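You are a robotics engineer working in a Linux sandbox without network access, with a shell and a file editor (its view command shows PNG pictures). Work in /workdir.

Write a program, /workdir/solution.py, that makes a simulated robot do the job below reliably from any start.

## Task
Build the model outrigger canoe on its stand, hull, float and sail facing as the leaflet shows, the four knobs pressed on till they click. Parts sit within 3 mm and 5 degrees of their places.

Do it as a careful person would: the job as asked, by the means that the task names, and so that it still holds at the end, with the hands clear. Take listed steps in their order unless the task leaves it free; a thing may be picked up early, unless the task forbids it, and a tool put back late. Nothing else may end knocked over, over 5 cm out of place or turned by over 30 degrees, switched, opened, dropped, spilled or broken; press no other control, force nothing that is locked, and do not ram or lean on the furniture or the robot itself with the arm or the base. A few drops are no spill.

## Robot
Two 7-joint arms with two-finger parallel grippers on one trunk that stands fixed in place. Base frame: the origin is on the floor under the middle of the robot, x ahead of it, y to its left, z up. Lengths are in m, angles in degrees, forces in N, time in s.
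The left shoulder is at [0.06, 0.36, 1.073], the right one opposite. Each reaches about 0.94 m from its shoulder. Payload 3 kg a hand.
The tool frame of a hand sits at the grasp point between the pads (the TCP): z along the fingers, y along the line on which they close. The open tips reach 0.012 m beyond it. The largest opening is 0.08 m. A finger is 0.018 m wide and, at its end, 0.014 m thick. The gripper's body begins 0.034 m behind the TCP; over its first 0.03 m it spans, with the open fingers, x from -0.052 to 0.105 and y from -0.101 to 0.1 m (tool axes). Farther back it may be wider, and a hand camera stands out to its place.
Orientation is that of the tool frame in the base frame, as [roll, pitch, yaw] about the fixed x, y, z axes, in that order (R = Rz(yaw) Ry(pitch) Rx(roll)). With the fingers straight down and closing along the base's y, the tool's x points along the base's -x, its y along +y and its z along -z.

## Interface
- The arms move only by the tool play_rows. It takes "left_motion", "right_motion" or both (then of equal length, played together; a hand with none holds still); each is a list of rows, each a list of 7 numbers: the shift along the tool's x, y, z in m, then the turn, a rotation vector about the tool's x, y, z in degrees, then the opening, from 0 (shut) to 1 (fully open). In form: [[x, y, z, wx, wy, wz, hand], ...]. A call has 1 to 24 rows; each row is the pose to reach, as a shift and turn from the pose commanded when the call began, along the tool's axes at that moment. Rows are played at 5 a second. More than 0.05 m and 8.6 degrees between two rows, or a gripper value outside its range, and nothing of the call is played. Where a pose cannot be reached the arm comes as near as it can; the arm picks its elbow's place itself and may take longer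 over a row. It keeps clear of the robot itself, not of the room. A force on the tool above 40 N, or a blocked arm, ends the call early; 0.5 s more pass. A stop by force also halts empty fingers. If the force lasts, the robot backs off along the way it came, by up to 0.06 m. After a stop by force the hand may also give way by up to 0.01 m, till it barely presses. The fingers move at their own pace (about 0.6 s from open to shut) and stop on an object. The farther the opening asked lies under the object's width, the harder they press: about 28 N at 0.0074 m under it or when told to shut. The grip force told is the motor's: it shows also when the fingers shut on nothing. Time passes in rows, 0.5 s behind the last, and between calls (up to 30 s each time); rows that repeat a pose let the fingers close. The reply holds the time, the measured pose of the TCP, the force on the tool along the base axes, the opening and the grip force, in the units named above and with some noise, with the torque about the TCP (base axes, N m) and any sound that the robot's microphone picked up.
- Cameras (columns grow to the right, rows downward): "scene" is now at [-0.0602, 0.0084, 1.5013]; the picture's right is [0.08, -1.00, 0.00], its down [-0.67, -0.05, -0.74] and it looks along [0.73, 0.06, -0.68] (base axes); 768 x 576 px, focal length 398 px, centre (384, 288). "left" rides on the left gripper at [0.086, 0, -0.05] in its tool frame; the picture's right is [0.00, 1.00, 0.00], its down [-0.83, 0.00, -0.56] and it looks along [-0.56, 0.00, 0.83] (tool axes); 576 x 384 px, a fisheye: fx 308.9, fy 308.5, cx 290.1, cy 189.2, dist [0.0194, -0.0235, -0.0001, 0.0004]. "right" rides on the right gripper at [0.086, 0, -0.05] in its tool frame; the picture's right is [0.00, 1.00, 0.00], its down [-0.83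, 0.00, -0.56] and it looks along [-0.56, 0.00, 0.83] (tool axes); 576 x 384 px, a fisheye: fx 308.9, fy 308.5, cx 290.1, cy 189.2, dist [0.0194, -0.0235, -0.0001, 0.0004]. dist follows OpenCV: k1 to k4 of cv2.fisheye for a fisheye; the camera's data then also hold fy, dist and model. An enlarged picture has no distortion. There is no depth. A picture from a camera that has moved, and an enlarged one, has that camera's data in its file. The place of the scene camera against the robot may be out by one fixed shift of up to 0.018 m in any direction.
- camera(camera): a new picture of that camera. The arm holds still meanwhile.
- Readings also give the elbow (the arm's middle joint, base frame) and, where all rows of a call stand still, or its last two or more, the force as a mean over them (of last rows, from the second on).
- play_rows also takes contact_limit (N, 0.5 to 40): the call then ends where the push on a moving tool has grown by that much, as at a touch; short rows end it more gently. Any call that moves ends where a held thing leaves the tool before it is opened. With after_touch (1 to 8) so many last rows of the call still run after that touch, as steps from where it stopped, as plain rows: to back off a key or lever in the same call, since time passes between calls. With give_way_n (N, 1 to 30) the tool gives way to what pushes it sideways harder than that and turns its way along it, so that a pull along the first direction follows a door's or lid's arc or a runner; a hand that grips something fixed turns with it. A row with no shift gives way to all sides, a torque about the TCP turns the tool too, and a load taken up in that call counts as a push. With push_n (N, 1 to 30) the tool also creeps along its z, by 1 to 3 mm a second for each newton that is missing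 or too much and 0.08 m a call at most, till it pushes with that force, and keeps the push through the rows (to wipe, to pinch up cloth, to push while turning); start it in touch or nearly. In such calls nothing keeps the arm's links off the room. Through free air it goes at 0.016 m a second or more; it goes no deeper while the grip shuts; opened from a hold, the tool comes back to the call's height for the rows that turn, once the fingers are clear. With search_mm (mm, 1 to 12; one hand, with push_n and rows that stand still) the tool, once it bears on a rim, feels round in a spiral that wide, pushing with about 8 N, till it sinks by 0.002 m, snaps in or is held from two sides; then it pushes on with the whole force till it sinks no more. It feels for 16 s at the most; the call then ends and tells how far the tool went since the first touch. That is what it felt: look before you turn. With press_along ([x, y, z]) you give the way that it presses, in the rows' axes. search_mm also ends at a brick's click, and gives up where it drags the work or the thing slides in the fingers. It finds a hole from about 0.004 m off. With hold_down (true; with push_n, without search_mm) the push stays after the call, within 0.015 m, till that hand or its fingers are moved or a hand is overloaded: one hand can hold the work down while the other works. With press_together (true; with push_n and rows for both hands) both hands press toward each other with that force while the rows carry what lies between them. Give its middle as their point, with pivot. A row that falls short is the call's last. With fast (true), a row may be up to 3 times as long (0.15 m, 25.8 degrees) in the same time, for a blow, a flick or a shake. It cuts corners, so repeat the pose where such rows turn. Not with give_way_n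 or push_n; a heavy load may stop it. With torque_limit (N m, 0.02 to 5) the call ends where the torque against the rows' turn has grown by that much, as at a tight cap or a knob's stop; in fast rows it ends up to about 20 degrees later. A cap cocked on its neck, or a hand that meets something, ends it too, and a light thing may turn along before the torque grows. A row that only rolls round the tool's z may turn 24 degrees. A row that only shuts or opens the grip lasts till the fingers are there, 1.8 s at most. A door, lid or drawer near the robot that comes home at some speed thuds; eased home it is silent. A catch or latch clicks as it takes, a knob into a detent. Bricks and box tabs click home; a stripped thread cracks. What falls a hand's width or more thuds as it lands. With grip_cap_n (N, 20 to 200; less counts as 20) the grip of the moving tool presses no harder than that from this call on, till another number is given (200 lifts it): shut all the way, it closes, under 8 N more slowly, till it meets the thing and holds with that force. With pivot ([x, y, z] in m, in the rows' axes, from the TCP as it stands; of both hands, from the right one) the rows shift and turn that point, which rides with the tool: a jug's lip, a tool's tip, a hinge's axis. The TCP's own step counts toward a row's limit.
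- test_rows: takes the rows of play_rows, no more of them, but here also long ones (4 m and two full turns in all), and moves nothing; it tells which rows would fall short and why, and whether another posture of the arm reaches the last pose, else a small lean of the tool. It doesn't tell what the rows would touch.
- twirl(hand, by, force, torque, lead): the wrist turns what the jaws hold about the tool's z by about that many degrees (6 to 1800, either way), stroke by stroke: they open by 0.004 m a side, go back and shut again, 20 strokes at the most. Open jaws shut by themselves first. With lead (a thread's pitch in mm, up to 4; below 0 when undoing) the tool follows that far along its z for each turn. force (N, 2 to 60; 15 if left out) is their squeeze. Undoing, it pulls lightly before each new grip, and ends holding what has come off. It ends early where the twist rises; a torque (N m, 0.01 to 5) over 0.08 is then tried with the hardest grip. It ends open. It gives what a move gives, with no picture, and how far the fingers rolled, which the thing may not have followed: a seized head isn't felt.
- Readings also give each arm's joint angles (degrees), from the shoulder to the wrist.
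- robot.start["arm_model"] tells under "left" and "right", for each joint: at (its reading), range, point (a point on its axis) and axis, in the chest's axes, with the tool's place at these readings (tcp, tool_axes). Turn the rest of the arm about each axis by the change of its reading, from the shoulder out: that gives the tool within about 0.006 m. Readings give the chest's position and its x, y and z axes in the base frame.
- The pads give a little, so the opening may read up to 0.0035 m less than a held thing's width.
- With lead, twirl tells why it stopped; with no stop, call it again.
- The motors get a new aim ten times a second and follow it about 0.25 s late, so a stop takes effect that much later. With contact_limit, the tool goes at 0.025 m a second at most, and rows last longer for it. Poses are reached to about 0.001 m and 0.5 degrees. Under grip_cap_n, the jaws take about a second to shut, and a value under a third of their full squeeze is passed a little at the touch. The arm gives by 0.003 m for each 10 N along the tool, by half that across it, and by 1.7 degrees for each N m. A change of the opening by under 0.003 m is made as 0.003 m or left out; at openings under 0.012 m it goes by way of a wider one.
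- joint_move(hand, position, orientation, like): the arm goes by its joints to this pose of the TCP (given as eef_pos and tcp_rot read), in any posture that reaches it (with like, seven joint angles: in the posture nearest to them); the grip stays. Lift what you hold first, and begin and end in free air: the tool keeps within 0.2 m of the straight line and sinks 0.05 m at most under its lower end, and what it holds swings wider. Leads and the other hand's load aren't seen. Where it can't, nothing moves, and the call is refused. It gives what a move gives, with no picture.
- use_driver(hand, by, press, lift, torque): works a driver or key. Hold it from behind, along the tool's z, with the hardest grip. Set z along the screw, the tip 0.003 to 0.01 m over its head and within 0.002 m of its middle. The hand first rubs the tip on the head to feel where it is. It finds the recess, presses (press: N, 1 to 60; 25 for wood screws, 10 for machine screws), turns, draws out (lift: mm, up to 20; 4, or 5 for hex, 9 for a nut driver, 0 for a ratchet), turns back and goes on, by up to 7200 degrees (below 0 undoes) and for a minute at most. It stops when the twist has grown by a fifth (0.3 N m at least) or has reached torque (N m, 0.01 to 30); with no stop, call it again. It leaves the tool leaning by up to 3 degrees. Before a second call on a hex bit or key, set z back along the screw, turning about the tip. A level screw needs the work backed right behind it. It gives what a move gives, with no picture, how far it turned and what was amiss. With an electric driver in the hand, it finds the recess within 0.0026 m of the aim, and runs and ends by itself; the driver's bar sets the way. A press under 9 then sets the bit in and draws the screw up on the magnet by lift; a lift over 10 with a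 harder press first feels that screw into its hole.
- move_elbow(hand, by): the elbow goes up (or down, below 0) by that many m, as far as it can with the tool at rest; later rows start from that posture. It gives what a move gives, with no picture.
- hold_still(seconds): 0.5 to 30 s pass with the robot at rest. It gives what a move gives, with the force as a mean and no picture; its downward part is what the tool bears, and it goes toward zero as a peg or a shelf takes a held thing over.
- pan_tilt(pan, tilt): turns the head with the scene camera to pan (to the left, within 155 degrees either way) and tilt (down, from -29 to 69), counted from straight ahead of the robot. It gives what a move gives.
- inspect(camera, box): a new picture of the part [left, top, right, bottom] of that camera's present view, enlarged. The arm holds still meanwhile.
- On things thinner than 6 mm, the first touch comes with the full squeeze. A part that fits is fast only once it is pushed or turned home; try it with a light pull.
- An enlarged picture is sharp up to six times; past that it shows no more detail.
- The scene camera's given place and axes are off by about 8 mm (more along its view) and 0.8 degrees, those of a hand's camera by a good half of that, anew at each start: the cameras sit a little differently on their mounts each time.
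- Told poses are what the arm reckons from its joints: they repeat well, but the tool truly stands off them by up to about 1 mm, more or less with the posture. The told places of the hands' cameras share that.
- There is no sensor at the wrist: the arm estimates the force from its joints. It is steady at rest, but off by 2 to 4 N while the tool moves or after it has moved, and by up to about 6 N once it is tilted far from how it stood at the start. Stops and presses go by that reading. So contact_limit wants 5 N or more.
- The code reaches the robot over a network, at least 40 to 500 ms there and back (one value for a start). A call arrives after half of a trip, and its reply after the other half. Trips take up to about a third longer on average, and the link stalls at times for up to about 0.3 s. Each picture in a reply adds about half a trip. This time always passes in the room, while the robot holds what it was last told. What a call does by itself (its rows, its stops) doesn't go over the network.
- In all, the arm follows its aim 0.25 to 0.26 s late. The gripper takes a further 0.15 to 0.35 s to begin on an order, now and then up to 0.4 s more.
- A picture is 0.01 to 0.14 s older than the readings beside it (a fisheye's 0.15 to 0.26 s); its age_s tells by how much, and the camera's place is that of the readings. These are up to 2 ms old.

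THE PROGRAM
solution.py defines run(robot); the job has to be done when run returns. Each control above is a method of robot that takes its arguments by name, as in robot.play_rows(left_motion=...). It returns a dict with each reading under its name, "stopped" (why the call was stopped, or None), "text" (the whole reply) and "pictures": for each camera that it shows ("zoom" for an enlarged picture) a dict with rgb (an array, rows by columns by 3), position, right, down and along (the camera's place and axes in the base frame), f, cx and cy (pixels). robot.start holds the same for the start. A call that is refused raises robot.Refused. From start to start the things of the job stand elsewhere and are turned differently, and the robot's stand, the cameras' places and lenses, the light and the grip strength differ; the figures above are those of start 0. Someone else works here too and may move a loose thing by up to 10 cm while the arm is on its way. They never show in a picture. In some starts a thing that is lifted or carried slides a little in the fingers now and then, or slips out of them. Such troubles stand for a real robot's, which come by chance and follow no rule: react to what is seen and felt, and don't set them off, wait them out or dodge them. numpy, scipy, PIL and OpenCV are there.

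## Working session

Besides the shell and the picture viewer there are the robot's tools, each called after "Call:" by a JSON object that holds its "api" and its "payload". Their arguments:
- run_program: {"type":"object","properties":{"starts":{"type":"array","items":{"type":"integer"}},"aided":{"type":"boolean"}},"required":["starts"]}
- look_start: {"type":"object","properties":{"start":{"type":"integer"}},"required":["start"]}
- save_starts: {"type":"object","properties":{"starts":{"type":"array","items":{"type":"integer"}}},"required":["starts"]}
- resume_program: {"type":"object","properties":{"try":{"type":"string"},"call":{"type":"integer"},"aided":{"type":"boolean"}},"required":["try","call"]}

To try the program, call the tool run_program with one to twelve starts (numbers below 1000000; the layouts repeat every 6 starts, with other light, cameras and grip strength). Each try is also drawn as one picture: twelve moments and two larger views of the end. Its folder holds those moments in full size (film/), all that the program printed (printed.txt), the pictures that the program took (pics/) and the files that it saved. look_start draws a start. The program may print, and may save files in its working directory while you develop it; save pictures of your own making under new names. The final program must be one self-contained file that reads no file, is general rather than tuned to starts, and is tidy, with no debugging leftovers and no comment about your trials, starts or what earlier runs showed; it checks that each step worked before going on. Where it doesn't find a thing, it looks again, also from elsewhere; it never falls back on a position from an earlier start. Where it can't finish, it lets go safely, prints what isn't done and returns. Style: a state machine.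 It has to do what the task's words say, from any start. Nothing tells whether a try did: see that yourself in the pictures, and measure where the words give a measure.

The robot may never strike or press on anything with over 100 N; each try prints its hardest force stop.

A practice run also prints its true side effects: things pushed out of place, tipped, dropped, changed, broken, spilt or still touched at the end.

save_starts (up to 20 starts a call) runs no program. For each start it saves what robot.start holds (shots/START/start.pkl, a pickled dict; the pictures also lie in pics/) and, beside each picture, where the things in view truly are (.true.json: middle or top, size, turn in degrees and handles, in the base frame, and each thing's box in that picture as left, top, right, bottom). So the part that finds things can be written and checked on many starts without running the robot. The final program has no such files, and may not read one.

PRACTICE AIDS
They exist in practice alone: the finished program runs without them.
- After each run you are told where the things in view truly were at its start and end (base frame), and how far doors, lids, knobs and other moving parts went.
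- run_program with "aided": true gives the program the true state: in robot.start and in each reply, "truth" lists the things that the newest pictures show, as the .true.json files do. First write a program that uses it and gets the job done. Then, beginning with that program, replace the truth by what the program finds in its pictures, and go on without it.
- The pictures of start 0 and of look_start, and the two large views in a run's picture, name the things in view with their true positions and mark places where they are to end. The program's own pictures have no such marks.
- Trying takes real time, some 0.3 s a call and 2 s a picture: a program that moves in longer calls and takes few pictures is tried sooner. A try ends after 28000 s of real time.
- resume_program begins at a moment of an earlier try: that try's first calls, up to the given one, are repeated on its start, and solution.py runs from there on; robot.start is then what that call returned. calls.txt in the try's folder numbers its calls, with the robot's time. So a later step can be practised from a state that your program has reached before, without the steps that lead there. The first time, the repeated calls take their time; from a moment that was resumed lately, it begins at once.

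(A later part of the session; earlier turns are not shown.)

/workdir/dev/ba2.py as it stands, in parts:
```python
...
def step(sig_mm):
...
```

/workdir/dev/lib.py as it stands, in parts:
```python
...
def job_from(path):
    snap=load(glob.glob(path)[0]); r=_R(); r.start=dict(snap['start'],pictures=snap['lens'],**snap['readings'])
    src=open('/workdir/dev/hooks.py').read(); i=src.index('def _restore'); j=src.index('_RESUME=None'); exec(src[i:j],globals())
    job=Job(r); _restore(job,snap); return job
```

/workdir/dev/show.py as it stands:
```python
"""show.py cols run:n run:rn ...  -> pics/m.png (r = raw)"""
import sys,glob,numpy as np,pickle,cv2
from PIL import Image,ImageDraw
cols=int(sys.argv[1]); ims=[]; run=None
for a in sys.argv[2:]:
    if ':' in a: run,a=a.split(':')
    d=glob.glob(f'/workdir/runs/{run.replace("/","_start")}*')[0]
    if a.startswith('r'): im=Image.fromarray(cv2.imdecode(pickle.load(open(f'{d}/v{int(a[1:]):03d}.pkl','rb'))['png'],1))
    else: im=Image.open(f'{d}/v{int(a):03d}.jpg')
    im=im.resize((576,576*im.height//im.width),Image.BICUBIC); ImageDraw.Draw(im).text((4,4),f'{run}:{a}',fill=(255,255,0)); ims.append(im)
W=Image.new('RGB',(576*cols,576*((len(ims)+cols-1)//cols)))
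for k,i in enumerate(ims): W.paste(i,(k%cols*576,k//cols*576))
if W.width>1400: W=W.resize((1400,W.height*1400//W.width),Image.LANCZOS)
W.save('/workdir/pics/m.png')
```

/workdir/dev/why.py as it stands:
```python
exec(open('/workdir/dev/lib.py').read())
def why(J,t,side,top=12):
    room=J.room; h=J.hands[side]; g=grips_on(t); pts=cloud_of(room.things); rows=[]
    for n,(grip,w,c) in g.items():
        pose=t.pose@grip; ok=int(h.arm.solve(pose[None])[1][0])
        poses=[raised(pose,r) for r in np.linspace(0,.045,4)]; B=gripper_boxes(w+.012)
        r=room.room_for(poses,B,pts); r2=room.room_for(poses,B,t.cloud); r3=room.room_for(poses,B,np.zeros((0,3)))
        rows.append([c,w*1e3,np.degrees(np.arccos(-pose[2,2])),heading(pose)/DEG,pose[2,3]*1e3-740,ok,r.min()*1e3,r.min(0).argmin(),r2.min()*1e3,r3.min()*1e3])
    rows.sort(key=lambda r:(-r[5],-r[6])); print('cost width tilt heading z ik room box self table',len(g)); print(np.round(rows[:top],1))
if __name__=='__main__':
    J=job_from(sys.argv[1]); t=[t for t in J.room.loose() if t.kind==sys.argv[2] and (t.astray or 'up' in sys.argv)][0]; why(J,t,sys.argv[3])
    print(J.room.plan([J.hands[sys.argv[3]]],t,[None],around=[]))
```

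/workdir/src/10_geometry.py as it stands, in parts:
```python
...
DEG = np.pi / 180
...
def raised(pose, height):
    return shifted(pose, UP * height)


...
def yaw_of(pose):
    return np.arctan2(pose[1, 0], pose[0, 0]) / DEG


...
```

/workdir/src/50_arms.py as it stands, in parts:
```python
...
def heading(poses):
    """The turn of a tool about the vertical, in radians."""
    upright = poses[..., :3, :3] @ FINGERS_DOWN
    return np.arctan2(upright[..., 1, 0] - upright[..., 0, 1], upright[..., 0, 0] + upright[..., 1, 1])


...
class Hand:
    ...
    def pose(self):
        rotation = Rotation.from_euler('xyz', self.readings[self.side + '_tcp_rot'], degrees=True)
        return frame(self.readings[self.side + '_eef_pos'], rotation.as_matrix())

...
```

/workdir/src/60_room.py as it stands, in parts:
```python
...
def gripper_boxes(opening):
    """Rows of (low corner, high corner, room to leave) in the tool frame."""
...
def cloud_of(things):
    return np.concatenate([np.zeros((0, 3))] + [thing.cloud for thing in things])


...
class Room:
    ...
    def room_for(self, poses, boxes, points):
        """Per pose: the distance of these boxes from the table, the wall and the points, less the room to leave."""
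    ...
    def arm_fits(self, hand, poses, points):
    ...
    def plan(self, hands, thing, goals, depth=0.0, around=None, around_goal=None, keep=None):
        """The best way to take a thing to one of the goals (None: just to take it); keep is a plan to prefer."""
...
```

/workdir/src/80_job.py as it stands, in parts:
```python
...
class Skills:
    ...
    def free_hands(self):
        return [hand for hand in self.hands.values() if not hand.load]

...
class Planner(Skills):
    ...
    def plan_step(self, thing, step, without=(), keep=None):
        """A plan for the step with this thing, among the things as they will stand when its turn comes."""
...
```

```bash
cd /workdir && cat > /tmp/a.py <<'E'
exec(open('/workdir/dev/why.py').read().split("if __name__")[0])
J=job_from('runs/040_start2/s0367_pick_aside.pkl'); room=J.room; t=J.thing
print(t.kind,t.middle,yaw_of(t.pose),J.place and 0 if J.place is None else J.place[:3,3])
for o in room.things: print(o.kind,o.middle,round(yaw_of(o.pose)))
p=room.plan(J.free_hands(),t,[J.place]); print(p.hand.side,p.width,p.cost); h=p.hand
tp=t.pose@p.grip; print(tp[:3,3],heading(tp)/DEG,np.degrees(np.arccos(-tp[2,2])))
pts=cloud_of(room.things)
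for op in (p.width+.012,h.width):
  B=gripper_boxes(op)
  print(op,[(r,round(room.room_for([raised(tp,r)],B,pts).min()*1e3,1),room.room_for([raised(tp,r)],B,pts).argmin(),room.arm_fits(h,[raised(tp,r)],pts)) for r in (0,.045,.065,.085,.11,.14,.185,.245,.315)])
print(h.pose[:3,3],h.width,h.opening)
print([(r,round(room.room_for([raised(h.pose,r)],B,pts).min()*1e3,1),room.arm_fits(h,[raised(h.pose,r)],pts)) for r in (0,.02,.04,.065,.095,.14)])
print(J.step.name, J.plan_step(t,J.step))
E
python3 /tmp/a.py; python3 dev/show.py 2 040/3:10 r10
```

```text
seat [0.651 0.299 0.749] 73.07216026137664 [0.65  0.402 0.74 ]
stand [0.612 0.076 0.751] -90
hull [0.657 0.077 0.789] -90
leaflet [1.03  0.014 0.873] -91
holder [ 0.799 -0.245  0.756] -99
sail [ 0.858 -0.254  0.859] 171
cover [0.657 0.225 0.827] 90
cover [ 0.657 -0.072  0.826] -90
seat [ 0.657 -0.008  0.801] 90
seat [0.651 0.299 0.749] 73
boom [ 0.807 -0.115  0.745] -2
boom [ 0.828 -0.167  0.745] 6
knob [ 0.625 -0.273  0.747] 91
knob [ 0.672 -0.231  0.747] 131
knob [ 0.622 -0.209  0.747] 40
knob [ 0.708 -0.277  0.747] 41
float [0.562 0.076 0.789] -90
left 0.022 8.22030650112
[0.648 0.3   0.763] 163.07208268692702 31.999683863977154
0.034 [(0, np.float64(2.0), np.int64(4), np.True_), (0.045, np.float64(3.2), np.int64(9), np.True_), (0.065, np.float64(-0.5), np.int64(9), np.True_), (0.085, np.float64(-0.7), np.int64(9), np.True_), (0.11, np.float64(14.1), np.int64(9), False), (0.14, np.float64(15.0), np.int64(5), False), (0.185, np.float64(15.0), np.int64(5), False), (0.245, np.float64(15.0), np.int64(5), False), (0.315, np.float64(15.0), np.int64(5), False)]
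0.0304 [(0, np.float64(2.0), np.int64(4), np.True_), (0.045, np.float64(4.8), np.int64(9), np.True_), (0.065, np.float64(-0.5), np.int64(9), np.True_), (0.085, np.float64(-0.7), np.int64(9), np.True_), (0.11, np.float64(14.1), np.int64(9), False), (0.14, np.float64(15.0), np.int64(5), False), (0.185, np.float64(15.0), np.int64(5), False), (0.245, np.float64(15.0), np.int64(5), False), (0.315, np.float64(15.0), np.int64(5), False)]
[0.56  0.092 0.876] 0.0304 0.0307
[(0, np.float64(15.0), np.True_), (0.02, np.float64(15.0), np.True_), (0.04, np.float64(15.0), np.True_), (0.065, np.float64(15.0), np.True_), (0.095, np.float64(15.0), np.True_), (0.14, np.float64(15.0), np.True_)]
stern seat None
```

View /workdir/pics/m.png

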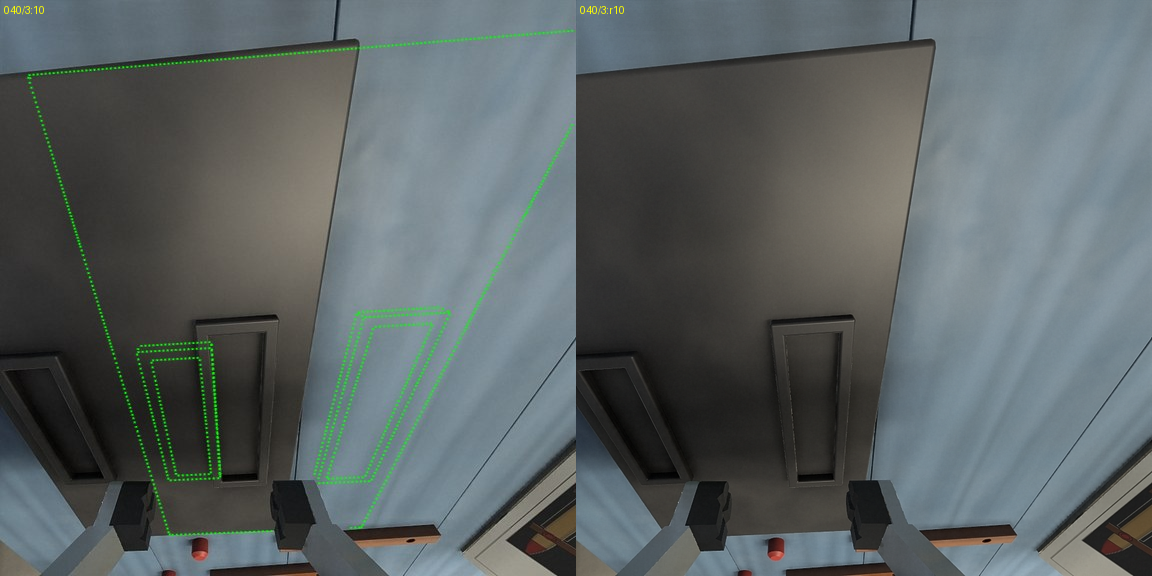

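```bash
cd /workdir && grep -E "^==" runs/040_start2/log.txt | awk '{printf "%s:%s ", $2,$3}' | cut -c1-900; echo; sed -n '694,709p;1150,1168p' runs/040_start3/log.txt | cut -c1-150;  grep -n -B5 "SAY Trouble: the right arm" runs/040_start1/log.txt | cut -c1-150 | head -28
```

```text
calibrate:(call survey:(call choose:(call pick_aside:hull put_down:hull choose:hull pick_aside:hull put_down:hull choose:hull pick:hull hold_aside:hull slide_stand:hull bring:hull align:hull enter:hull seat:hull check:hull fitted:hull choose:hull pick:float recover:float review:float choose:float pick:float bring:float align:float enter:float seat:float check:float fitted:float choose:float pick:bow bring:bow align:bow enter:bow seat:bow check:bow fitted:bow choose:bow pick:stern bring:stern align:stern enter:stern seat:stern check:stern fitted:stern choose:stern pick:bow bring:bow align:bow enter:bow seat:bow check:bow fitted:bow choose:bow make_room:stern slide_stand:stern choose:stern make_room:stern pick_aside:stern recover:stern review:stern choose:stern make_room:stern pick_aside:stern recover:stern review:stern choose:stern make_room:stern pick_aside:stern recover:stern review:ste

   fit knob q 0.96 p 0.96 c 0.95 n 45 d [-0.12 -0.08  0.46 -7.47 -4.22 -0.44] at [ 713.3 -358.1  755.9] 91.1 [-0.3  0.6]
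c498 815.6 play_rows r 2  [ 712.8 -354.4  769.4] yaw 91 F [ 1.7  0.4 -0.2] w 27.8 g 0 j3 -12 j7 -50 ey -0.28 
c499 816.7 play_rows r 2  [ 712.6 -354.4  758.4] yaw 91 F [1.4 0.8 0. ] w 27.8 g 0 j3 -12 j7 -49 ey -0.28 
c500 818.1 play_rows r 2  [ 712.8 -354.4  758.7] yaw 91 F [2.4 0.7 0.2] w 14.9 g 40 j3 -11 j7 -50 ey -0.28 
c501 819.4 play_rows r 3  [ 712.7 -354.6  778.8] yaw 91 F [ 2.6  0.1 -1. ] w 14.9 g 40 j3 -11 j7 -51 ey -0.28 
c503 view 96 right f=291
   fit knob q 0.98 p 0.97 c 0.96 n 35 d [-0.27 -0.48  0.43 -0.43 -0.02 -0.05] at [ 712.9 -358.9  776.6] 91.0 [-0.5  0.4]
== put_down bow knob of the hull (call 503, 153s cpu)
c504 828.3 play_rows r 10  [ 677.  -346.4  777.1] yaw 91 F [-1.  -1.2 -0.5] w 14.9 g 40 j3 26 j7 -102 ey -0.45 the right forearm leant on something, u
SAY Trouble: the right arm was stopped: stopped in row 10 (right hand): the arm was blocked (forearm on something outside); the commanded pose is now 
== recover bow knob of the hull (call 504, 157s cpu)
c505 830.0 play_rows r 5  [ 676.8 -346.   816.8] yaw 91 F [-0.4 -0.5 -1.5] w 14.9 g 40 j3 28 j7 -101 ey -0.45 stops so far: 1
== put_down bow knob of the hull (call 505, 157s cpu)
c506 835.5 play_rows r 12  [ 677.4 -346.7  812. ] yaw 116 F [-0.5 -0.9  0.5] w 14.9 g 40 j3 30 j7 -120 ey -0.46 the right forearm leant on something, 
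SAY Trouble: the right arm was stopped: stopped in row 5 (right hand): the arm was blocked; the commanded pose is now the measured one
== recover bow knob of the hull (call 506, 161s cpu)
c856 view 150 right f=470
   fit sail q 0.79 p 0.73 c 0.94 n 300 d [-0.99 -0.09  0.33 -0.02  0.33  0.02] at [761.7 -60.6 746.1] -89.3 [57.3  0.7]
c857 1382.7 play_rows r 2  [801.1 -60.3 767.1] yaw 1 F [ 0.6 -0.5  0.9] w 31.6 g 0 j3 -4 j7 22 ey -0.23 stops so far: 2
c858 1383.9 play_rows r 3  [801.9 -60.1 754.4] yaw 0 F [ 1.3 -1.   0.3] w 31.6 g 0 j3 -4 j7 22 ey -0.23 stops so far: 2
c859 1385.2 play_rows r 2  [801.9 -60.1 754.4] yaw 0 F [ 1.4 -1.1  0.5] w 10.5 g 40 j3 -4 j7 22 ey -0.23 stops so far: 2
c860 1386.5 play_rows r 3  [801.2 -59.7 774.9] yaw 0 F [ 0.4 -1.1 -1.4] w 10.5 g 40 j3 -4 j7 22 ey -0.23 stops so far: 2
c862 view 151 right f=409
   fit sail q 0.80 p 0.75 c 0.89 n 237 d [ 0.31 -0.38 -0.15 -0.13 -0.11  0.25] at [761.5 -60.4 766.3] -89.4 [57.3  0.6]
   fit sail q 0.79 p 0.75 c 0.89 n 237 d [ 0.34 -0.37 -0.17 -0.08 -0.11  0.25] at [761.6 -60.4 766.3] -89.4 [57.3  0.6]
== hold_up sail (call 862, 252s cpu)
c863 1394.1 play_rows r 12  [703.4 -78.5 887.1] yaw 12 F [ 0.6 -0.9  0.2] w 10.5 g 40 j3 -4 j7 17 ey -0.25 stops so far: 2
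c864 1397.9 play_rows r 12  [ 639.7 -125.2  916.9] yaw 52 F [-0.8 -2.6  0.1] w 10.5 g 40 j3 49 j7 -23 ey -0.46 the right forearm leant on something, u
SAY Trouble: the right arm was stopped: stopped in row 12 (right hand): the arm was blocked (forearm on something outside); the commanded pose is now 
== recover sail (call 864, 254s cpu)
c865 1399.6 play_rows r 5  [ 639.4 -124.9  956.9] yaw 52 F [-1.  -0.4 -0.1] w 10.5 g 40 j3 57 j7 -20 ey -0.47 hardest press of base, trunk or arm so f
== hold_up sail (call 865, 254s cpu)
c866 1403.3 play_rows r 11  [ 637.5 -112.6  958.1] yaw 52 F [-0.4 -1.9 -0.2] w 10.5 g 41 j3 56 j7 -19 ey -0.46 the right forearm leant on something, u
SAY Trouble: the right arm was stopped: stopped in row 2 (right hand): the arm was blocked (forearm on something outside); the commanded pose is now t
== recover sail (call 866, 256s cpu)
753-c557 887.7 play_rows r 3  [ 590.9 -315.2  777.9] yaw 94 F [-0.7 -0.2 -0.3] w 14.6 g 45 j3 -6 j7 -41 ey -0.29 
754-c559 view 105 right f=297
755-   fit knob q 0.88 p 0.87 c 0.95 n 37 d [-0.08 -0.63  0.23 -0.66  0.11  0.2 ] at [ 591.2 -323.9  768.5] 17.3 [-3.1 57.1]
756-== put_down bow knob of the hull (call 559, 210s cpu)
757-c560 895.5 play_rows r 11  [ 642.6 -319.8  778.1] yaw 105 F [ 1.5  1.1 -0.9] w 14.6 g 45 j3 30 j7 -108 ey -0.45 the right forearm leant on somethi
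758:SAY Trouble: the right arm was stopped: stopped in row 11 (right hand): the arm was blocked (forearm on something outside); the commanded pose is 
--
1175-c878 1355.5 play_rows l 2  [ 578.5 -198.1 1020.8] yaw 2 F [-1.  -0.1  1.7] w 31.9 g 0 j3 2 j7 50 ey 0.16 hardest press of base, trunk or arm so f
1176-c879 1356.7 play_rows l 3  [ 578.9 -198.2 1007.6] yaw 2 F [-1.5 -0.5  0.4] w 31.9 g 0 j3 1 j7 50 ey 0.16 hardest press of base, trunk or arm so f
1177-c880 1358.2 play_rows l 2  [ 578.7 -198.4 1007.6] yaw 2 F [-1.5 -0.3  0.5] w 12.0 g 45 j3 1 j7 50 ey 0.16 hardest press of base, trunk or arm so 
1178-c881 1359.8 play_rows r 2  [ 579.9 -205.9  839.3] yaw -90 F [ 2.8  3.7 -0.2] w 31.4 g 0 j3 -2 j7 20 ey -0.39 hardest press of base, trunk or arm 
1179-c882 1362.7 play_rows r 11  [ 579.  -290.6  835.9] yaw -89 F [3.5 3.9 1.3] w 31.4 g 0 j3 -6 j7 21 ey -0.42 the right wrist leant on something, up
1180:SAY Trouble: the right arm was stopped: stopped in row 11 (right hand): the arm was blocked; the commanded pose is now the measured one
1181-== recover sail (call 882, 292s cpu)
1182-c883 1363.6 play_rows r 5  [ 578.6 -290.4  841. ] yaw -89 F [3.5 3.9 0.8] w 31.4 g 0 j3 -6 j7 21 ey -0.42 the right wrist leant on something, up 
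1183:SAY Trouble: the right arm was stopped: stopped in row 3 (right hand): the arm was blocked; the commanded pose is now the measured one
1184-== recover sail (call 883, 292s cpu)
1185-c884 1364.6 play_rows r 5  [ 578.6 -290.5  844.1] yaw -89 F [3.4 3.7 0.8] w 31.4 g 0 j3 -6 j7 22 ey -0.42 the right wrist leant on something, up 
1186:SAY Trouble: the right arm was stopped: stopped in row 2 (right hand): the arm was blocked; the commanded pose is now the measured one
1187-== recover sail (call 884, 292s cpu)
1188-c885 1365.9 play_rows r 5  [ 578.3 -290.6  864.4] yaw -89 F [3.8 3.3 1.9] w 31.4 g 0 j3 -6 j7 23 ey -0.42 the right wrist leant on something, up 
1189:SAY Trouble: the right arm was stopped: stopped in row 4 (right hand): the arm was blocked; the commanded pose is now the measured one
1190-== recover sail (call 885, 292s cpu)
1191-c886 1367.5 play_rows r 5  [ 578.6 -290.7  891.6] yaw -89 F [2.9 2.1 0.7] w 31.4 g 0 j3 -6 j7 25 ey -0.42 the right wrist leant on something, up 
1192:SAY Trouble: the right arm was stopped: stopped in row 5 (right hand): the arm was blocked; the commanded pose is now the measured one
1193-== recover sail (call 886, 292s cpu)
1194-c887 1369.0 play_rows r 5  [ 578.4 -290.5  931.4] yaw -89 F [ 4.1  3.4 -0.3] w 31.4 g 0 j3 -6 j7 28 ey -0.41 hardest press of base, trunk or arm 
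1195-== bring sail (call 887, 292s cpu)
```

```bash
cd /workdir && grep -l move_elbow dev/*.py dev/src_v*/* ; for f in runs/0{29,32,35,36,38}_start*/log.txt runs/040_start2/log.txt; do python3 - $f <<'E'
import sys
L=open(sys.argv[1]).read().split('\n'); st=''
for i,l in enumerate(L):
    if l.startswith('=='): st=l[3:40]
    if ' DROP ' in l: print(sys.argv[1][5:16],st.split('(')[0],l[:60])
E
done; grep -m3 "leant on" runs/040_start3/log.txt | cut -c110-400;  grep -h "hardest press" runs/040_start{1,3}/log.txt | tail -1 | cut -c100-400
```

```text
dev/x_motion2.py
040_start2/ pick float  c166 DROP left [690.5 501.1 782.7] stopped in row 3 (left ha
5 the right forearm leant on something, up to 48 N | stops so far: 1 | stopped in row 10 (right hand): the arm was blocked (forearm on something outside); the commanded pose is now the measured one
46 the right forearm leant on something, up to 11 N | stops so far: 2 | stopped in row 5 (right hand): the arm was blocked; the commanded pose is now the measured one
6 the right forearm leant on something, up to 13 N | stops so far: 2
-4 ey -0.14 the right forearm leant on something, up to 11 N | hardest press of base, trunk or arm so far: 45 N | stops so far: 9
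```

```bash
cd /workdir && grep -n -B3 -A6 move_elbow dev/x_motion2.py | cut -c1-200; for f in runs/0{29,32,35}_start*/; do grep -hE "left the (left|right) hand" $f/printed.txt | head -3 | sed "s|^|$f |" | cut -c1-90; done; for f in runs/0{29,32,35}_start*/log.txt; do python3 - $f <<'E'
import sys
L=open(sys.argv[1]).read().split('\n'); st=''; last=''
for i,l in enumerate(L):
    if l.startswith('=='): st=l[3:40]; n=0
    if ' play_rows ' in l: last=l; n+=1
    if l.startswith('SAY') and 'left the' in l: print(sys.argv[1][5:16],st.split('(')[0],n,last[:70])
E
done
```

```text
2-    np.set_printoptions(precision=2,suppress=True,linewidth=160)
3-    rd=dict(robot.start); H={s:Hand(robot,s,rd) for s in('left','right')}
4-    h=H['left']; h.move(tool_pose((0.67,0.1,0.9),-90)); print(h.joints/DEG)
5:    r=h.call('move_elbow',hand='left',by=0.2); print(h.joints/DEG,h.pose[:3,3],r['time_s'],r['text'][:200])
6:    h.move(tool_pose((0.67,0.1,0.9),0)); print(h.joints/DEG); h.call('move_elbow',hand='left',by=0.2); print(h.joints/DEG)
7-    P=h.pose[:3,3].copy(); cmd=np.zeros(3); f=open('log.txt','w')
8-    def go(*ts,**kw):
9-        nonlocal cmd
10-        rows=[[float(x) for x in (np.array(t)-cmd)*[-1e-3,1e-3,-1e-3]]+[0,0,0,1] for t in ts]; cmd=np.array(ts[-1],float)
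11-        h.call('play_rows',left_motion=rows,**kw); e=(h.pose[:3,3]-P)*1e3-cmd
12-        print(cmd,e,(h.joints/DEG).round(2),rd['left_tcp_rot'],h.force,rd['time_s'],file=f); return e
runs/029_start12/ Trouble: the float left the left hand
runs/032_start18/ Trouble: the sail left the right hand
runs/035_start25/ Trouble: the knob left the right hand
runs/035_start25/ Trouble: the float left the left hand
029_start12 bring float  2 c91 154.2 play_rows l 10  [573.8  84.4 838.3] yaw -90 F [ 0.  -1.1  0.
032_start18 put_down sail  2 c460 620.2 play_rows r 13  [ 653.  -211.8 1100.6] yaw -40 F [-0.1  0.2
035_start25 put_down hull  0 c32 61.9 play_rows r 3  [ 678.4 -154.7  773.4] yaw -1 F [ 1.1 -0.3 -0.
035_start25 bring float  2 c116 232.8 play_rows l 12  [570.9  66.3 839.4] yaw -90 F [0.7 0.6 0.8]
```

```bash
cd /workdir && grep -nE "SAY|DROP|INJECT|RECOGNISE" runs/040_start0/log.txt | cut -c1-130 | head -9; grep -nE "DROP|INJECT|RECOGNISE" runs/040_start1/log.txt | cut -c1-130; grep -E "^    knob" runs/040_start0/log.txt | tail -4; grep -E "^==" runs/040_start1/log.txt | awk '{printf "%s ", $2}' | tail -c 700
```

```text
454:INJECT stern boom [ 747. -152.  821.]
455:c326 DROP right [ 740.8 -153.7  852.1] head pan, tilt: [4.6, 42.6]
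456:SAY Trouble: the boom left the right hand
493:   RECOGNISE boom [70, 71, 72, 73] (array([ 822.6, -124.4,  747.3]), 'lean 88', True)
562:   RECOGNISE boom [78, 79, 80, 81] (array([ 633.4, -300.7,  744.9]), 'lean 0', False)
630:INJECT bow knob of the hull [ 705. -225.  869.]
631:c466 DROP right [ 706.4 -219.4  900.2] head pan, tilt: [4.6, 42.6]
632:SAY Trouble: the knob left the right hand
664:   RECOGNISE knob [94, 95, 96, 97] None
441:INJECT stern boom [ 744. -152.  828.]
442:c317 DROP right [ 737.6 -153.7  858.7] head pan, tilt: [6.8, 43.9]
476:   RECOGNISE boom [66, 67, 68, 69] (array([ 816.8, -117.6,  747.3]), 'lean 87', True)
515:c372 DROP right [ 655.5 -312.1  830.9] stopped in row 11 (right hand): the held thing left the tool; the commanded pose
552:   RECOGNISE boom [75, 76, 77, 78] (array([ 678.4, -292.6,  747.1]), 'lean 89', True)
618:   RECOGNISE boom [83, 84, 85, 86] (array([ 662.2, -286.1,  744.9]), 'lean 0', False)
686:INJECT bow knob of the hull [ 605. -166.  843.]
687:c508 DROP right [ 605.5 -161.1  874.1] head pan, tilt: [6.8, 43.9]
721:   RECOGNISE knob [99, 100, 101, 102] (array([ 590.9, -315.1,  748.4]), 'lean 87', True)
789:   RECOGNISE knob [107, 108, 109, 110] (array([ 647.3, -321.1,  747.4]), 'lean 0', False)
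1080:INJECT sail [ 732.  -95. 1049.]
1081:c805 DROP right [ 732.3  -94.9 1053.1] stops so far: 1
1117:   RECOGNISE sail [148, 149, 150, 151] (array([872.9, -37.7, 745.9]), 'lean 91', True)
    knob [573.  34. 820.] 0 0 bow knob of the float 
    knob [669.  33. 820.] 120 0 bow knob of the hull 
    knob [669. 149. 820.] 60 0 stern knob of the hull 
    knob [573.   2. 774.] 124 52 None ASTRAY
ted choose pick bring align enter seat check fitted choose pick bring align enter seat check fitted choose pick bring align enter seat check fitted choose pick bring recover review choose pick_aside put_down recover review choose pick_aside put_down choose pick bring align enter seat check fitted choose pick bring recover review choose pick_aside put_down recover put_down review choose pick bring align enter seat press fitted choose pick bring align enter seat press fitted choose pick bring align enter seat press fitted choose pick bring align enter seat press fitted choose pick bring recover review choose pick_aside hold_up pick recover recover recover recover recover bring recover give_up 
```

```bash
cd /workdir && sed -n '498,516p' runs/040_start1/log.txt | cut -c1-150; sed -n '/^def view_of/,$p' dev/lib.py | head -30; wc -l dev/sim.py
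```

```text
c356 533.4 play_rows r 7  [ 795.5 -119.3  988.1] yaw 26 F [ 1.1  0.2 -1.1] w 22.1 g 0 j3 -1 j7 -11 ey -0.27 
c357 535.3 play_rows r 6  [ 796.6 -122.4  839.9] yaw 13 F [ 0.3 -0.4  0.3] w 22.1 g 0 j3 -4 j7 0 ey -0.26 
c358 536.2 play_rows r 1  [ 797.4 -122.5  800.1] yaw 13 F [ 0.1 -1.4  0. ] w 22.1 g 0 j3 -4 j7 0 ey -0.26 
c360 view 70 right f=430
   fit boom q 0.85 p 0.90 c 1.00 n 225 d [-0.18 -0.12 -0.51 -1.67 -0.33  0.12] at [ 817.7 -122.5  746.6] -166.4 [-13.5  55.7]
c361 539.1 play_rows r 1  [ 796.5 -122.1  779. ] yaw 14 F [ 0.4 -0.4  0.8] w 22.1 g 0 j3 -5 j7 1 ey -0.25 
c363 view 71 right f=382
   fit boom q 0.84 p 0.87 c 0.99 n 212 d [-0.46 -0.12 -0.41 -0.53 -0.05 -0.07] at [ 817.3 -122.6  746.6] -166.5 [-13.4  55.7]
c364 541.5 play_rows r 2  [ 796.5 -122.1  766.1] yaw 14 F [ 1.8 -0.9  1. ] w 22.1 g 0 j3 -5 j7 1 ey -0.25 
c365 542.7 play_rows r 3  [ 796.9 -123.3  754.1] yaw 13 F [1.3 0.  0.2] w 22.1 g 0 j3 -5 j7 2 ey -0.25 
c366 543.9 play_rows r 2  [ 796.8 -123.3  754. ] yaw 13 F [1.1 0.2 0.2] w 9.0 g 45 j3 -5 j7 2 ey -0.25 
c367 545.1 play_rows r 3  [ 796.4 -123.1  774. ] yaw 13 F [ 0.4 -0.8 -0.8] w 9.0 g 45 j3 -5 j7 2 ey -0.25 
c369 view 72 right f=324
   fit boom q 0.86 p 0.87 c 0.99 n 153 d [ 0.21  0.36  0.25 -0.17 -0.19  0.4 ] at [ 817.3 -123.1  766.8] -166.3 [-13.6  55.7]
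== put_down stern boom (call 369, 102s cpu)
c370 555.0 play_rows r 12  [ 698.2 -150.   877.5] yaw -0 F [ 1.2  1.1 -0.4] w 9.0 g 44 j3 -5 j7 9 ey -0.28 
c371 558.0 play_rows r 12  [ 623.4 -258.5  869.3] yaw -53 F [2.5 1.4 0.2] w 9.0 g 45 j3 4 j7 1 ey -0.36 
c372 DROP right [ 655.5 -312.1  830.9] stopped in row 11 (right hand): the held thing left the tool; the commanded pose
SAY Trouble: the boom left the right hand
def view_of(run,n):
    d=load(glob.glob(f'/workdir/runs/{run}*')[0]+f'/v{n:03d}.pkl')
    v=View(dict(rgb=cv2.imdecode(d['png'],1),f=d['f'],cx=d['cx'],cy=d['cy']),d['pose'],[(gripper_cover(d['width']),d['tcp'])]); v.d=d; v.fits=[]
    if d.get('balance'): v.balance=d['balance']
    elif n in(5,6): v.balance=table_tint(v)
    elif n>6:
        key=(run,d['side'])
        if key not in _BAL: _BAL[key]=view_of(run,5 if d['side']=='left' else 6).balance
        v.balance=_BAL[key]
    return v
_BAL={}
def table_tint(v): return v.tint_at(np.array([(x,y,0.74) for x in np.arange(.56,.95,.01) for y in np.arange(-.5,.65,.01)]))
class _R:
    class Refused(Exception): pass
def job_from(path):
    snap=load(glob.glob(path)[0]); r=_R(); r.start=dict(snap['start'],pictures=snap['lens'],**snap['readings'])
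    src=open('/workdir/dev/hooks.py').read(); i=src.index('def _restore'); j=src.index('_RESUME=None'); exec(src[i:j],globals())
    job=Job(r); _restore(job,snap); return job
121 dev/sim.py
```

```bash
cd /workdir && cat dev/sim.py
```

```text
"""sim.py first last [v] [drop=kind]: planning-only runs on real (0-5) and jittered (>=100) layouts; >=1000 with a moved thing"""
exec(open('/workdir/dev/lib.py').read())
snap=load('/workdir/runs/023_start0/s0214_pick.pkl')
RANGES=dict(stand=[(812,88,-90,22,18,13)],hull=[(648,57,-90,32,32,11)],holder=[(808,-250,180,35,40,30)],float=[(865,272,0,90,10,6)],
 cover=[(850,350,180,85,15,35),(810,455,0,90,18,40)],seat=[(660,335,-90,65,45,35),(740,385,-90,90,60,40)],boom=[(815,-92,0,60,28,12),(820,-155,0,45,18,10)],
 knob=[(640,-200,0,65,60,180),(660,-220,0,65,70,180),(690,-140,0,80,85,180),(730,-220,0,80,80,180)])
def layout(s):
    if s<100 or s>=1000:
        L=[Thing(k,p) for k,p in truth(1002+s%6)]
        sail=[t for t in L if t.kind=='sail'][0]
        if not any(t.kind=='holder' for t in L):
            sail.pose=flat(0.861-0.059*.99,-0.255+0.009,0.7475,171); L.append(Thing('holder',raised(sail.pose,-0.0075)))
        if not any(t.kind=='leaflet' for t in L): L.append(Thing('leaflet',flat(1.045,0.025,0.74,-90)))
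        return L
    r=np.random.default_rng(s)
    L=[Thing('leaflet',flat(1.045,0.025,0.74,-90))]
    for k,rs in RANGES.items():
        for x,y,a,dx,dy,da in rs:
            for n in range(300):
                u=r.uniform(-1,1,3); p=flat((x+u[0]*dx)*MM,(y+u[1]*dy)*MM,0.74,a+u[2]*da)@frame(-SHAPES[k].middle*[1,1,0])
                new=[Thing(k,p)]+([Thing('sail',raised(p,0.0075))] if k=='holder' else [])
                if cKDTree(cloud_of([t for t in L if t.kind!='sail'])[:,:2]).query(new[0].cloud[:,:2])[0].min()>(0.018 if k not in('stand',) else 0.002): break
            else: return layout(100+(s*7+1)%900)
            L+=new
    return L
def com(shape):
    v=np.array([ConvexHull(b[0]).volume for b in shape.blocks]); return v@np.array([b[0].mean(0) for b in shape.blocks])/v.sum()
def settle(shape,R):
    c=com(shape); E=shape.extremes-c; r=np.random.default_rng(0); h=lambda Rs:-(Rs[:,2]@E.T).min(1)
    for size in [0.03]*120+[0.01]*30+[0.002]*30:
        Rs=Rotation.from_rotvec(r.normal(size=(60,3))*[size,size,0]).as_matrix()@R; Rs[0]=R; R=Rs[h(Rs).argmin()]
    return R
def fall(t,R,spread):
    """rest the thing on the table or the stand's plate near its xy"""
    R=settle(t.shape,R); others=J.room.others(t) if t in J.room.things else J.room.things; stand=J.room.the('stand')
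    tree=cKDTree(cloud_of([o for o in J.world if o is not t and o.kind!='stand'])); m=t.middle.copy(); st=cKDTree(stand.cloud)
    for n in range(3000):
        p=frame(rotation=R); p[:3,3]=m-R@t.shape.middle+np.r_[RNG.normal(size=2)*(spread+n*1e-4),0]
        loc=carry(inverse(stand.pose),carry(p,com(t.shape))); on=np.all(np.abs(loc[:2])<[0.125,0.075])
        p[2,3]+=0.74+0.016*on-carry(p,t.shape.extremes)[:,2].min(); c=Thing(t.kind,p).cloud
        if c[:,0].min()>0.53 and tree.query(c)[0].min()>0.002 and (on or st.query(c)[0].min()>0.002): break
    t.pose=p
    if t.kind=='boom' and p[2,2]<0: t.pose=p@frame(2*t.shape.middle,turn('x',180))
    t.astray=bool(lean_of(t.pose)>3 or on or t.kind=='sail')
    if not t.astray: t.pose=flat(*t.pose[:2,3],0.74,yaw_of(t.pose))
    J.trace.append(f'<{t.kind} lean {lean_of(t.pose):.0f}{" ON" if on else ""} {(t.middle[:2]*1e3).round()}>')
class Robot:
    class Refused(Exception): pass
    def __init__(s): s.start=dict(snap['start'],pictures=snap['lens'],**snap['readings'])
def setpose(h,p):
    h.readings[h.side+'_eef_pos']=p[:3,3]; h.readings[h.side+'_tcp_rot']=Rotation.from_matrix(p[:3,:3]).as_euler('xyz',degrees=True)
    if h.load: h.load.thing.pose=p@h.load.in_tool
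def play(self,poses,**o):
    if not self.arm.solve(np.array(poses))[1].all(): J.notes.append('IK!'+J.state+' '+str(J.step and J.step.name)+' '+str((np.array(poses)[~self.arm.solve(np.array(poses))[1]][-1,:3,3]*1e3).round()))
    if self.load and J.drop_in is not None and J.state in('bring','put_down','hold_aside') and self.load.thing.kind==J.drop:
        J.drop_in-=len(poses)
        if J.drop_in<=0:
            setpose(self,poses[J.drop_in-1]); J.drop_in=None; self.readings[self.side+'_grip_width']=0; t=self.load.thing
            R=Rotation.random(random_state=RNG).as_matrix() if t.shape.radius<0.07 else t.pose[:3,:3]@turn('x',RNG.choice([-90,90]))
            fall(t,R,0.015); raise Dropped(t.kind+' dropped')
    setpose(self,poses[-1]); w=self.opening
    if w==0 and getattr(J,'closing',None) and len(poses)==2 and np.allclose(*poses): w=J.closing-0.001; J.closing=None
    elif w==0 and self.load: w=self.load.width
    self.readings[self.side+'_grip_width']=w; self.readings[self.side+'_joint angles']=np.zeros(7)
    return dict(stopped=None,text='snap')
Hand.play=play; Hand.look=lambda *a,**k:type('V',(),dict(tint_at=lambda s,p:0))(); Hand.calibrate=lambda s:setattr(s,'trust',1)
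def find(s,v,t,sp):
    if t.kind==J.move and s.state=='pick':
        J.move=None
        for n in range(300):
            a=RNG.uniform(0,6.28); d=RNG.uniform(0.03,0.1); p=shifted(t.pose,(d*np.cos(a),d*np.sin(a),0)); c=Thing(t.kind,p).cloud
            pts=cloud_of([o for o in J.world if o is not t]); pts=pts[pts[:,2]<c[:,2].max()+0.003]
            if c[:,0].min()>0.54 and cKDTree(pts[:,:2]).query(c[:,:2])[0].min()>0.008:
                t.pose=p; s.room.forget(t); J.trace.append(f'<moved {t.kind} {(t.middle[:2]*1e3).round()}>'); raise Lost('moved')
    return t.pose
Skills.see=find; Skills.find_load=Job.look_at_joint=lambda *a,**k:None
_ci=Skills.close_in
def ci(s,t,p):
    s.closing=p.width; w=t.pose@p.grip; s.trace.append(f'[{p.hand.side[0]} {np.degrees(np.arcsin(w[2,0])):.0f}/{np.degrees(np.arcsin(w[2,1])):.0f}]'); return _ci(s,t,p)
Skills.close_in=ci
_sd=Skills.set_down
def sd(s,hand,places):
    t=hand.load.thing; _sd(s,hand,places)
    if t.astray or lean_of(t.pose)>1:
        s.trace.append(f'(let go lean {lean_of(t.pose):.0f} fall {t.corners[:,2].min()*1e3-740:.0f})'); fall(t,t.pose[:3,:3],0.001)
Skills.set_down=sd
def measure_table(room,views): room.front,room.right,room.left=0.525,-0.535,0.69
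def take_stock(room,views,kinds): room.things+=[t for t in J.world if t not in room.things and t.kind in kinds and not t.astray]
def confirm(*a): pass
def leads(room,views,kind): return [t.middle for t in J.world if t not in room.things and t.kind==kind]
def recognise(room,views,kind):
    if len(views)<3: J.notes.append(f'{len(views)} views')
    return next(t for t in J.world if t not in room.things and t.kind==kind)
def say(*w): J.notes.append(' '.join(map(str,w)))
_src=[n for n,f in vars(Job).items() if callable(f)]
def _wrap(n):
    f=getattr(Job,n)
    def w(s):
        s.state=n
        if n in('pick','pick_aside','slide_stand','recover','hold_up'): s.trace.append(n.replace('pick','p')+':'+(s.thing.kind if s.thing and n[0]=='p' else ''))
        if n=='recover': s.patience-=8
        return f(s)
    setattr(Job,n,w)
for n in _src[_src.index('calibrate'):]:
    if n!='set_aside': _wrap(n)
def plot(L,f='/workdir/pics/m.png'):
    im=np.full((500,1100,3),255,np.uint8)
    for t in L:
        for p in t.cloud: cv2.circle(im,(int((0.55-p[1])*1000),int((1.0-p[0])*1000)),1,(int(min(255,(p[2]-.74)*2500)),100,0 if not t.step else 255),-1)
    Image.fromarray(im).save(f)
if __name__=='__main__':
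  opt=dict(a.split('=') for a in sys.argv[3:] if '=' in a); V='v' in sys.argv
  for s in range(int(sys.argv[1]),int(sys.argv[2])+1):
    RNG=np.random.default_rng(s); J=Job(Robot()); J.world=layout(s); J.notes=[]; J.trace=['']; t0=time.time()
    pick=lambda k:(opt[k].split(',')[s%len(opt[k].split(','))] if k in opt else None)
    J.drop,J.move=pick('drop'),pick('move'); J.drop_in=int(RNG.integers(1,30*KIT[J.drop])) if J.drop else None
    for side,h in J.hands.items(): setpose(h,tool_pose(REST[side]))
    J.run(); ok=any(n.startswith('The canoe is built') for n in J.notes)
    tr=J.trace if V else [t for i,t in enumerate(J.trace) if t.startswith(('p_a','slide','hold','<','(')) or J.trace[i-1].startswith('p_a')]
    print(s,'OK' if ok else 'FAIL',round(time.time()-t0),[n[:70] for n in dict.fromkeys(J.notes) if n!='The canoe is built.' and 'dropped' not in n and 'moved' not in n],' '.join(tr),flush=True)
    if not ok and V: plot(J.world)
```

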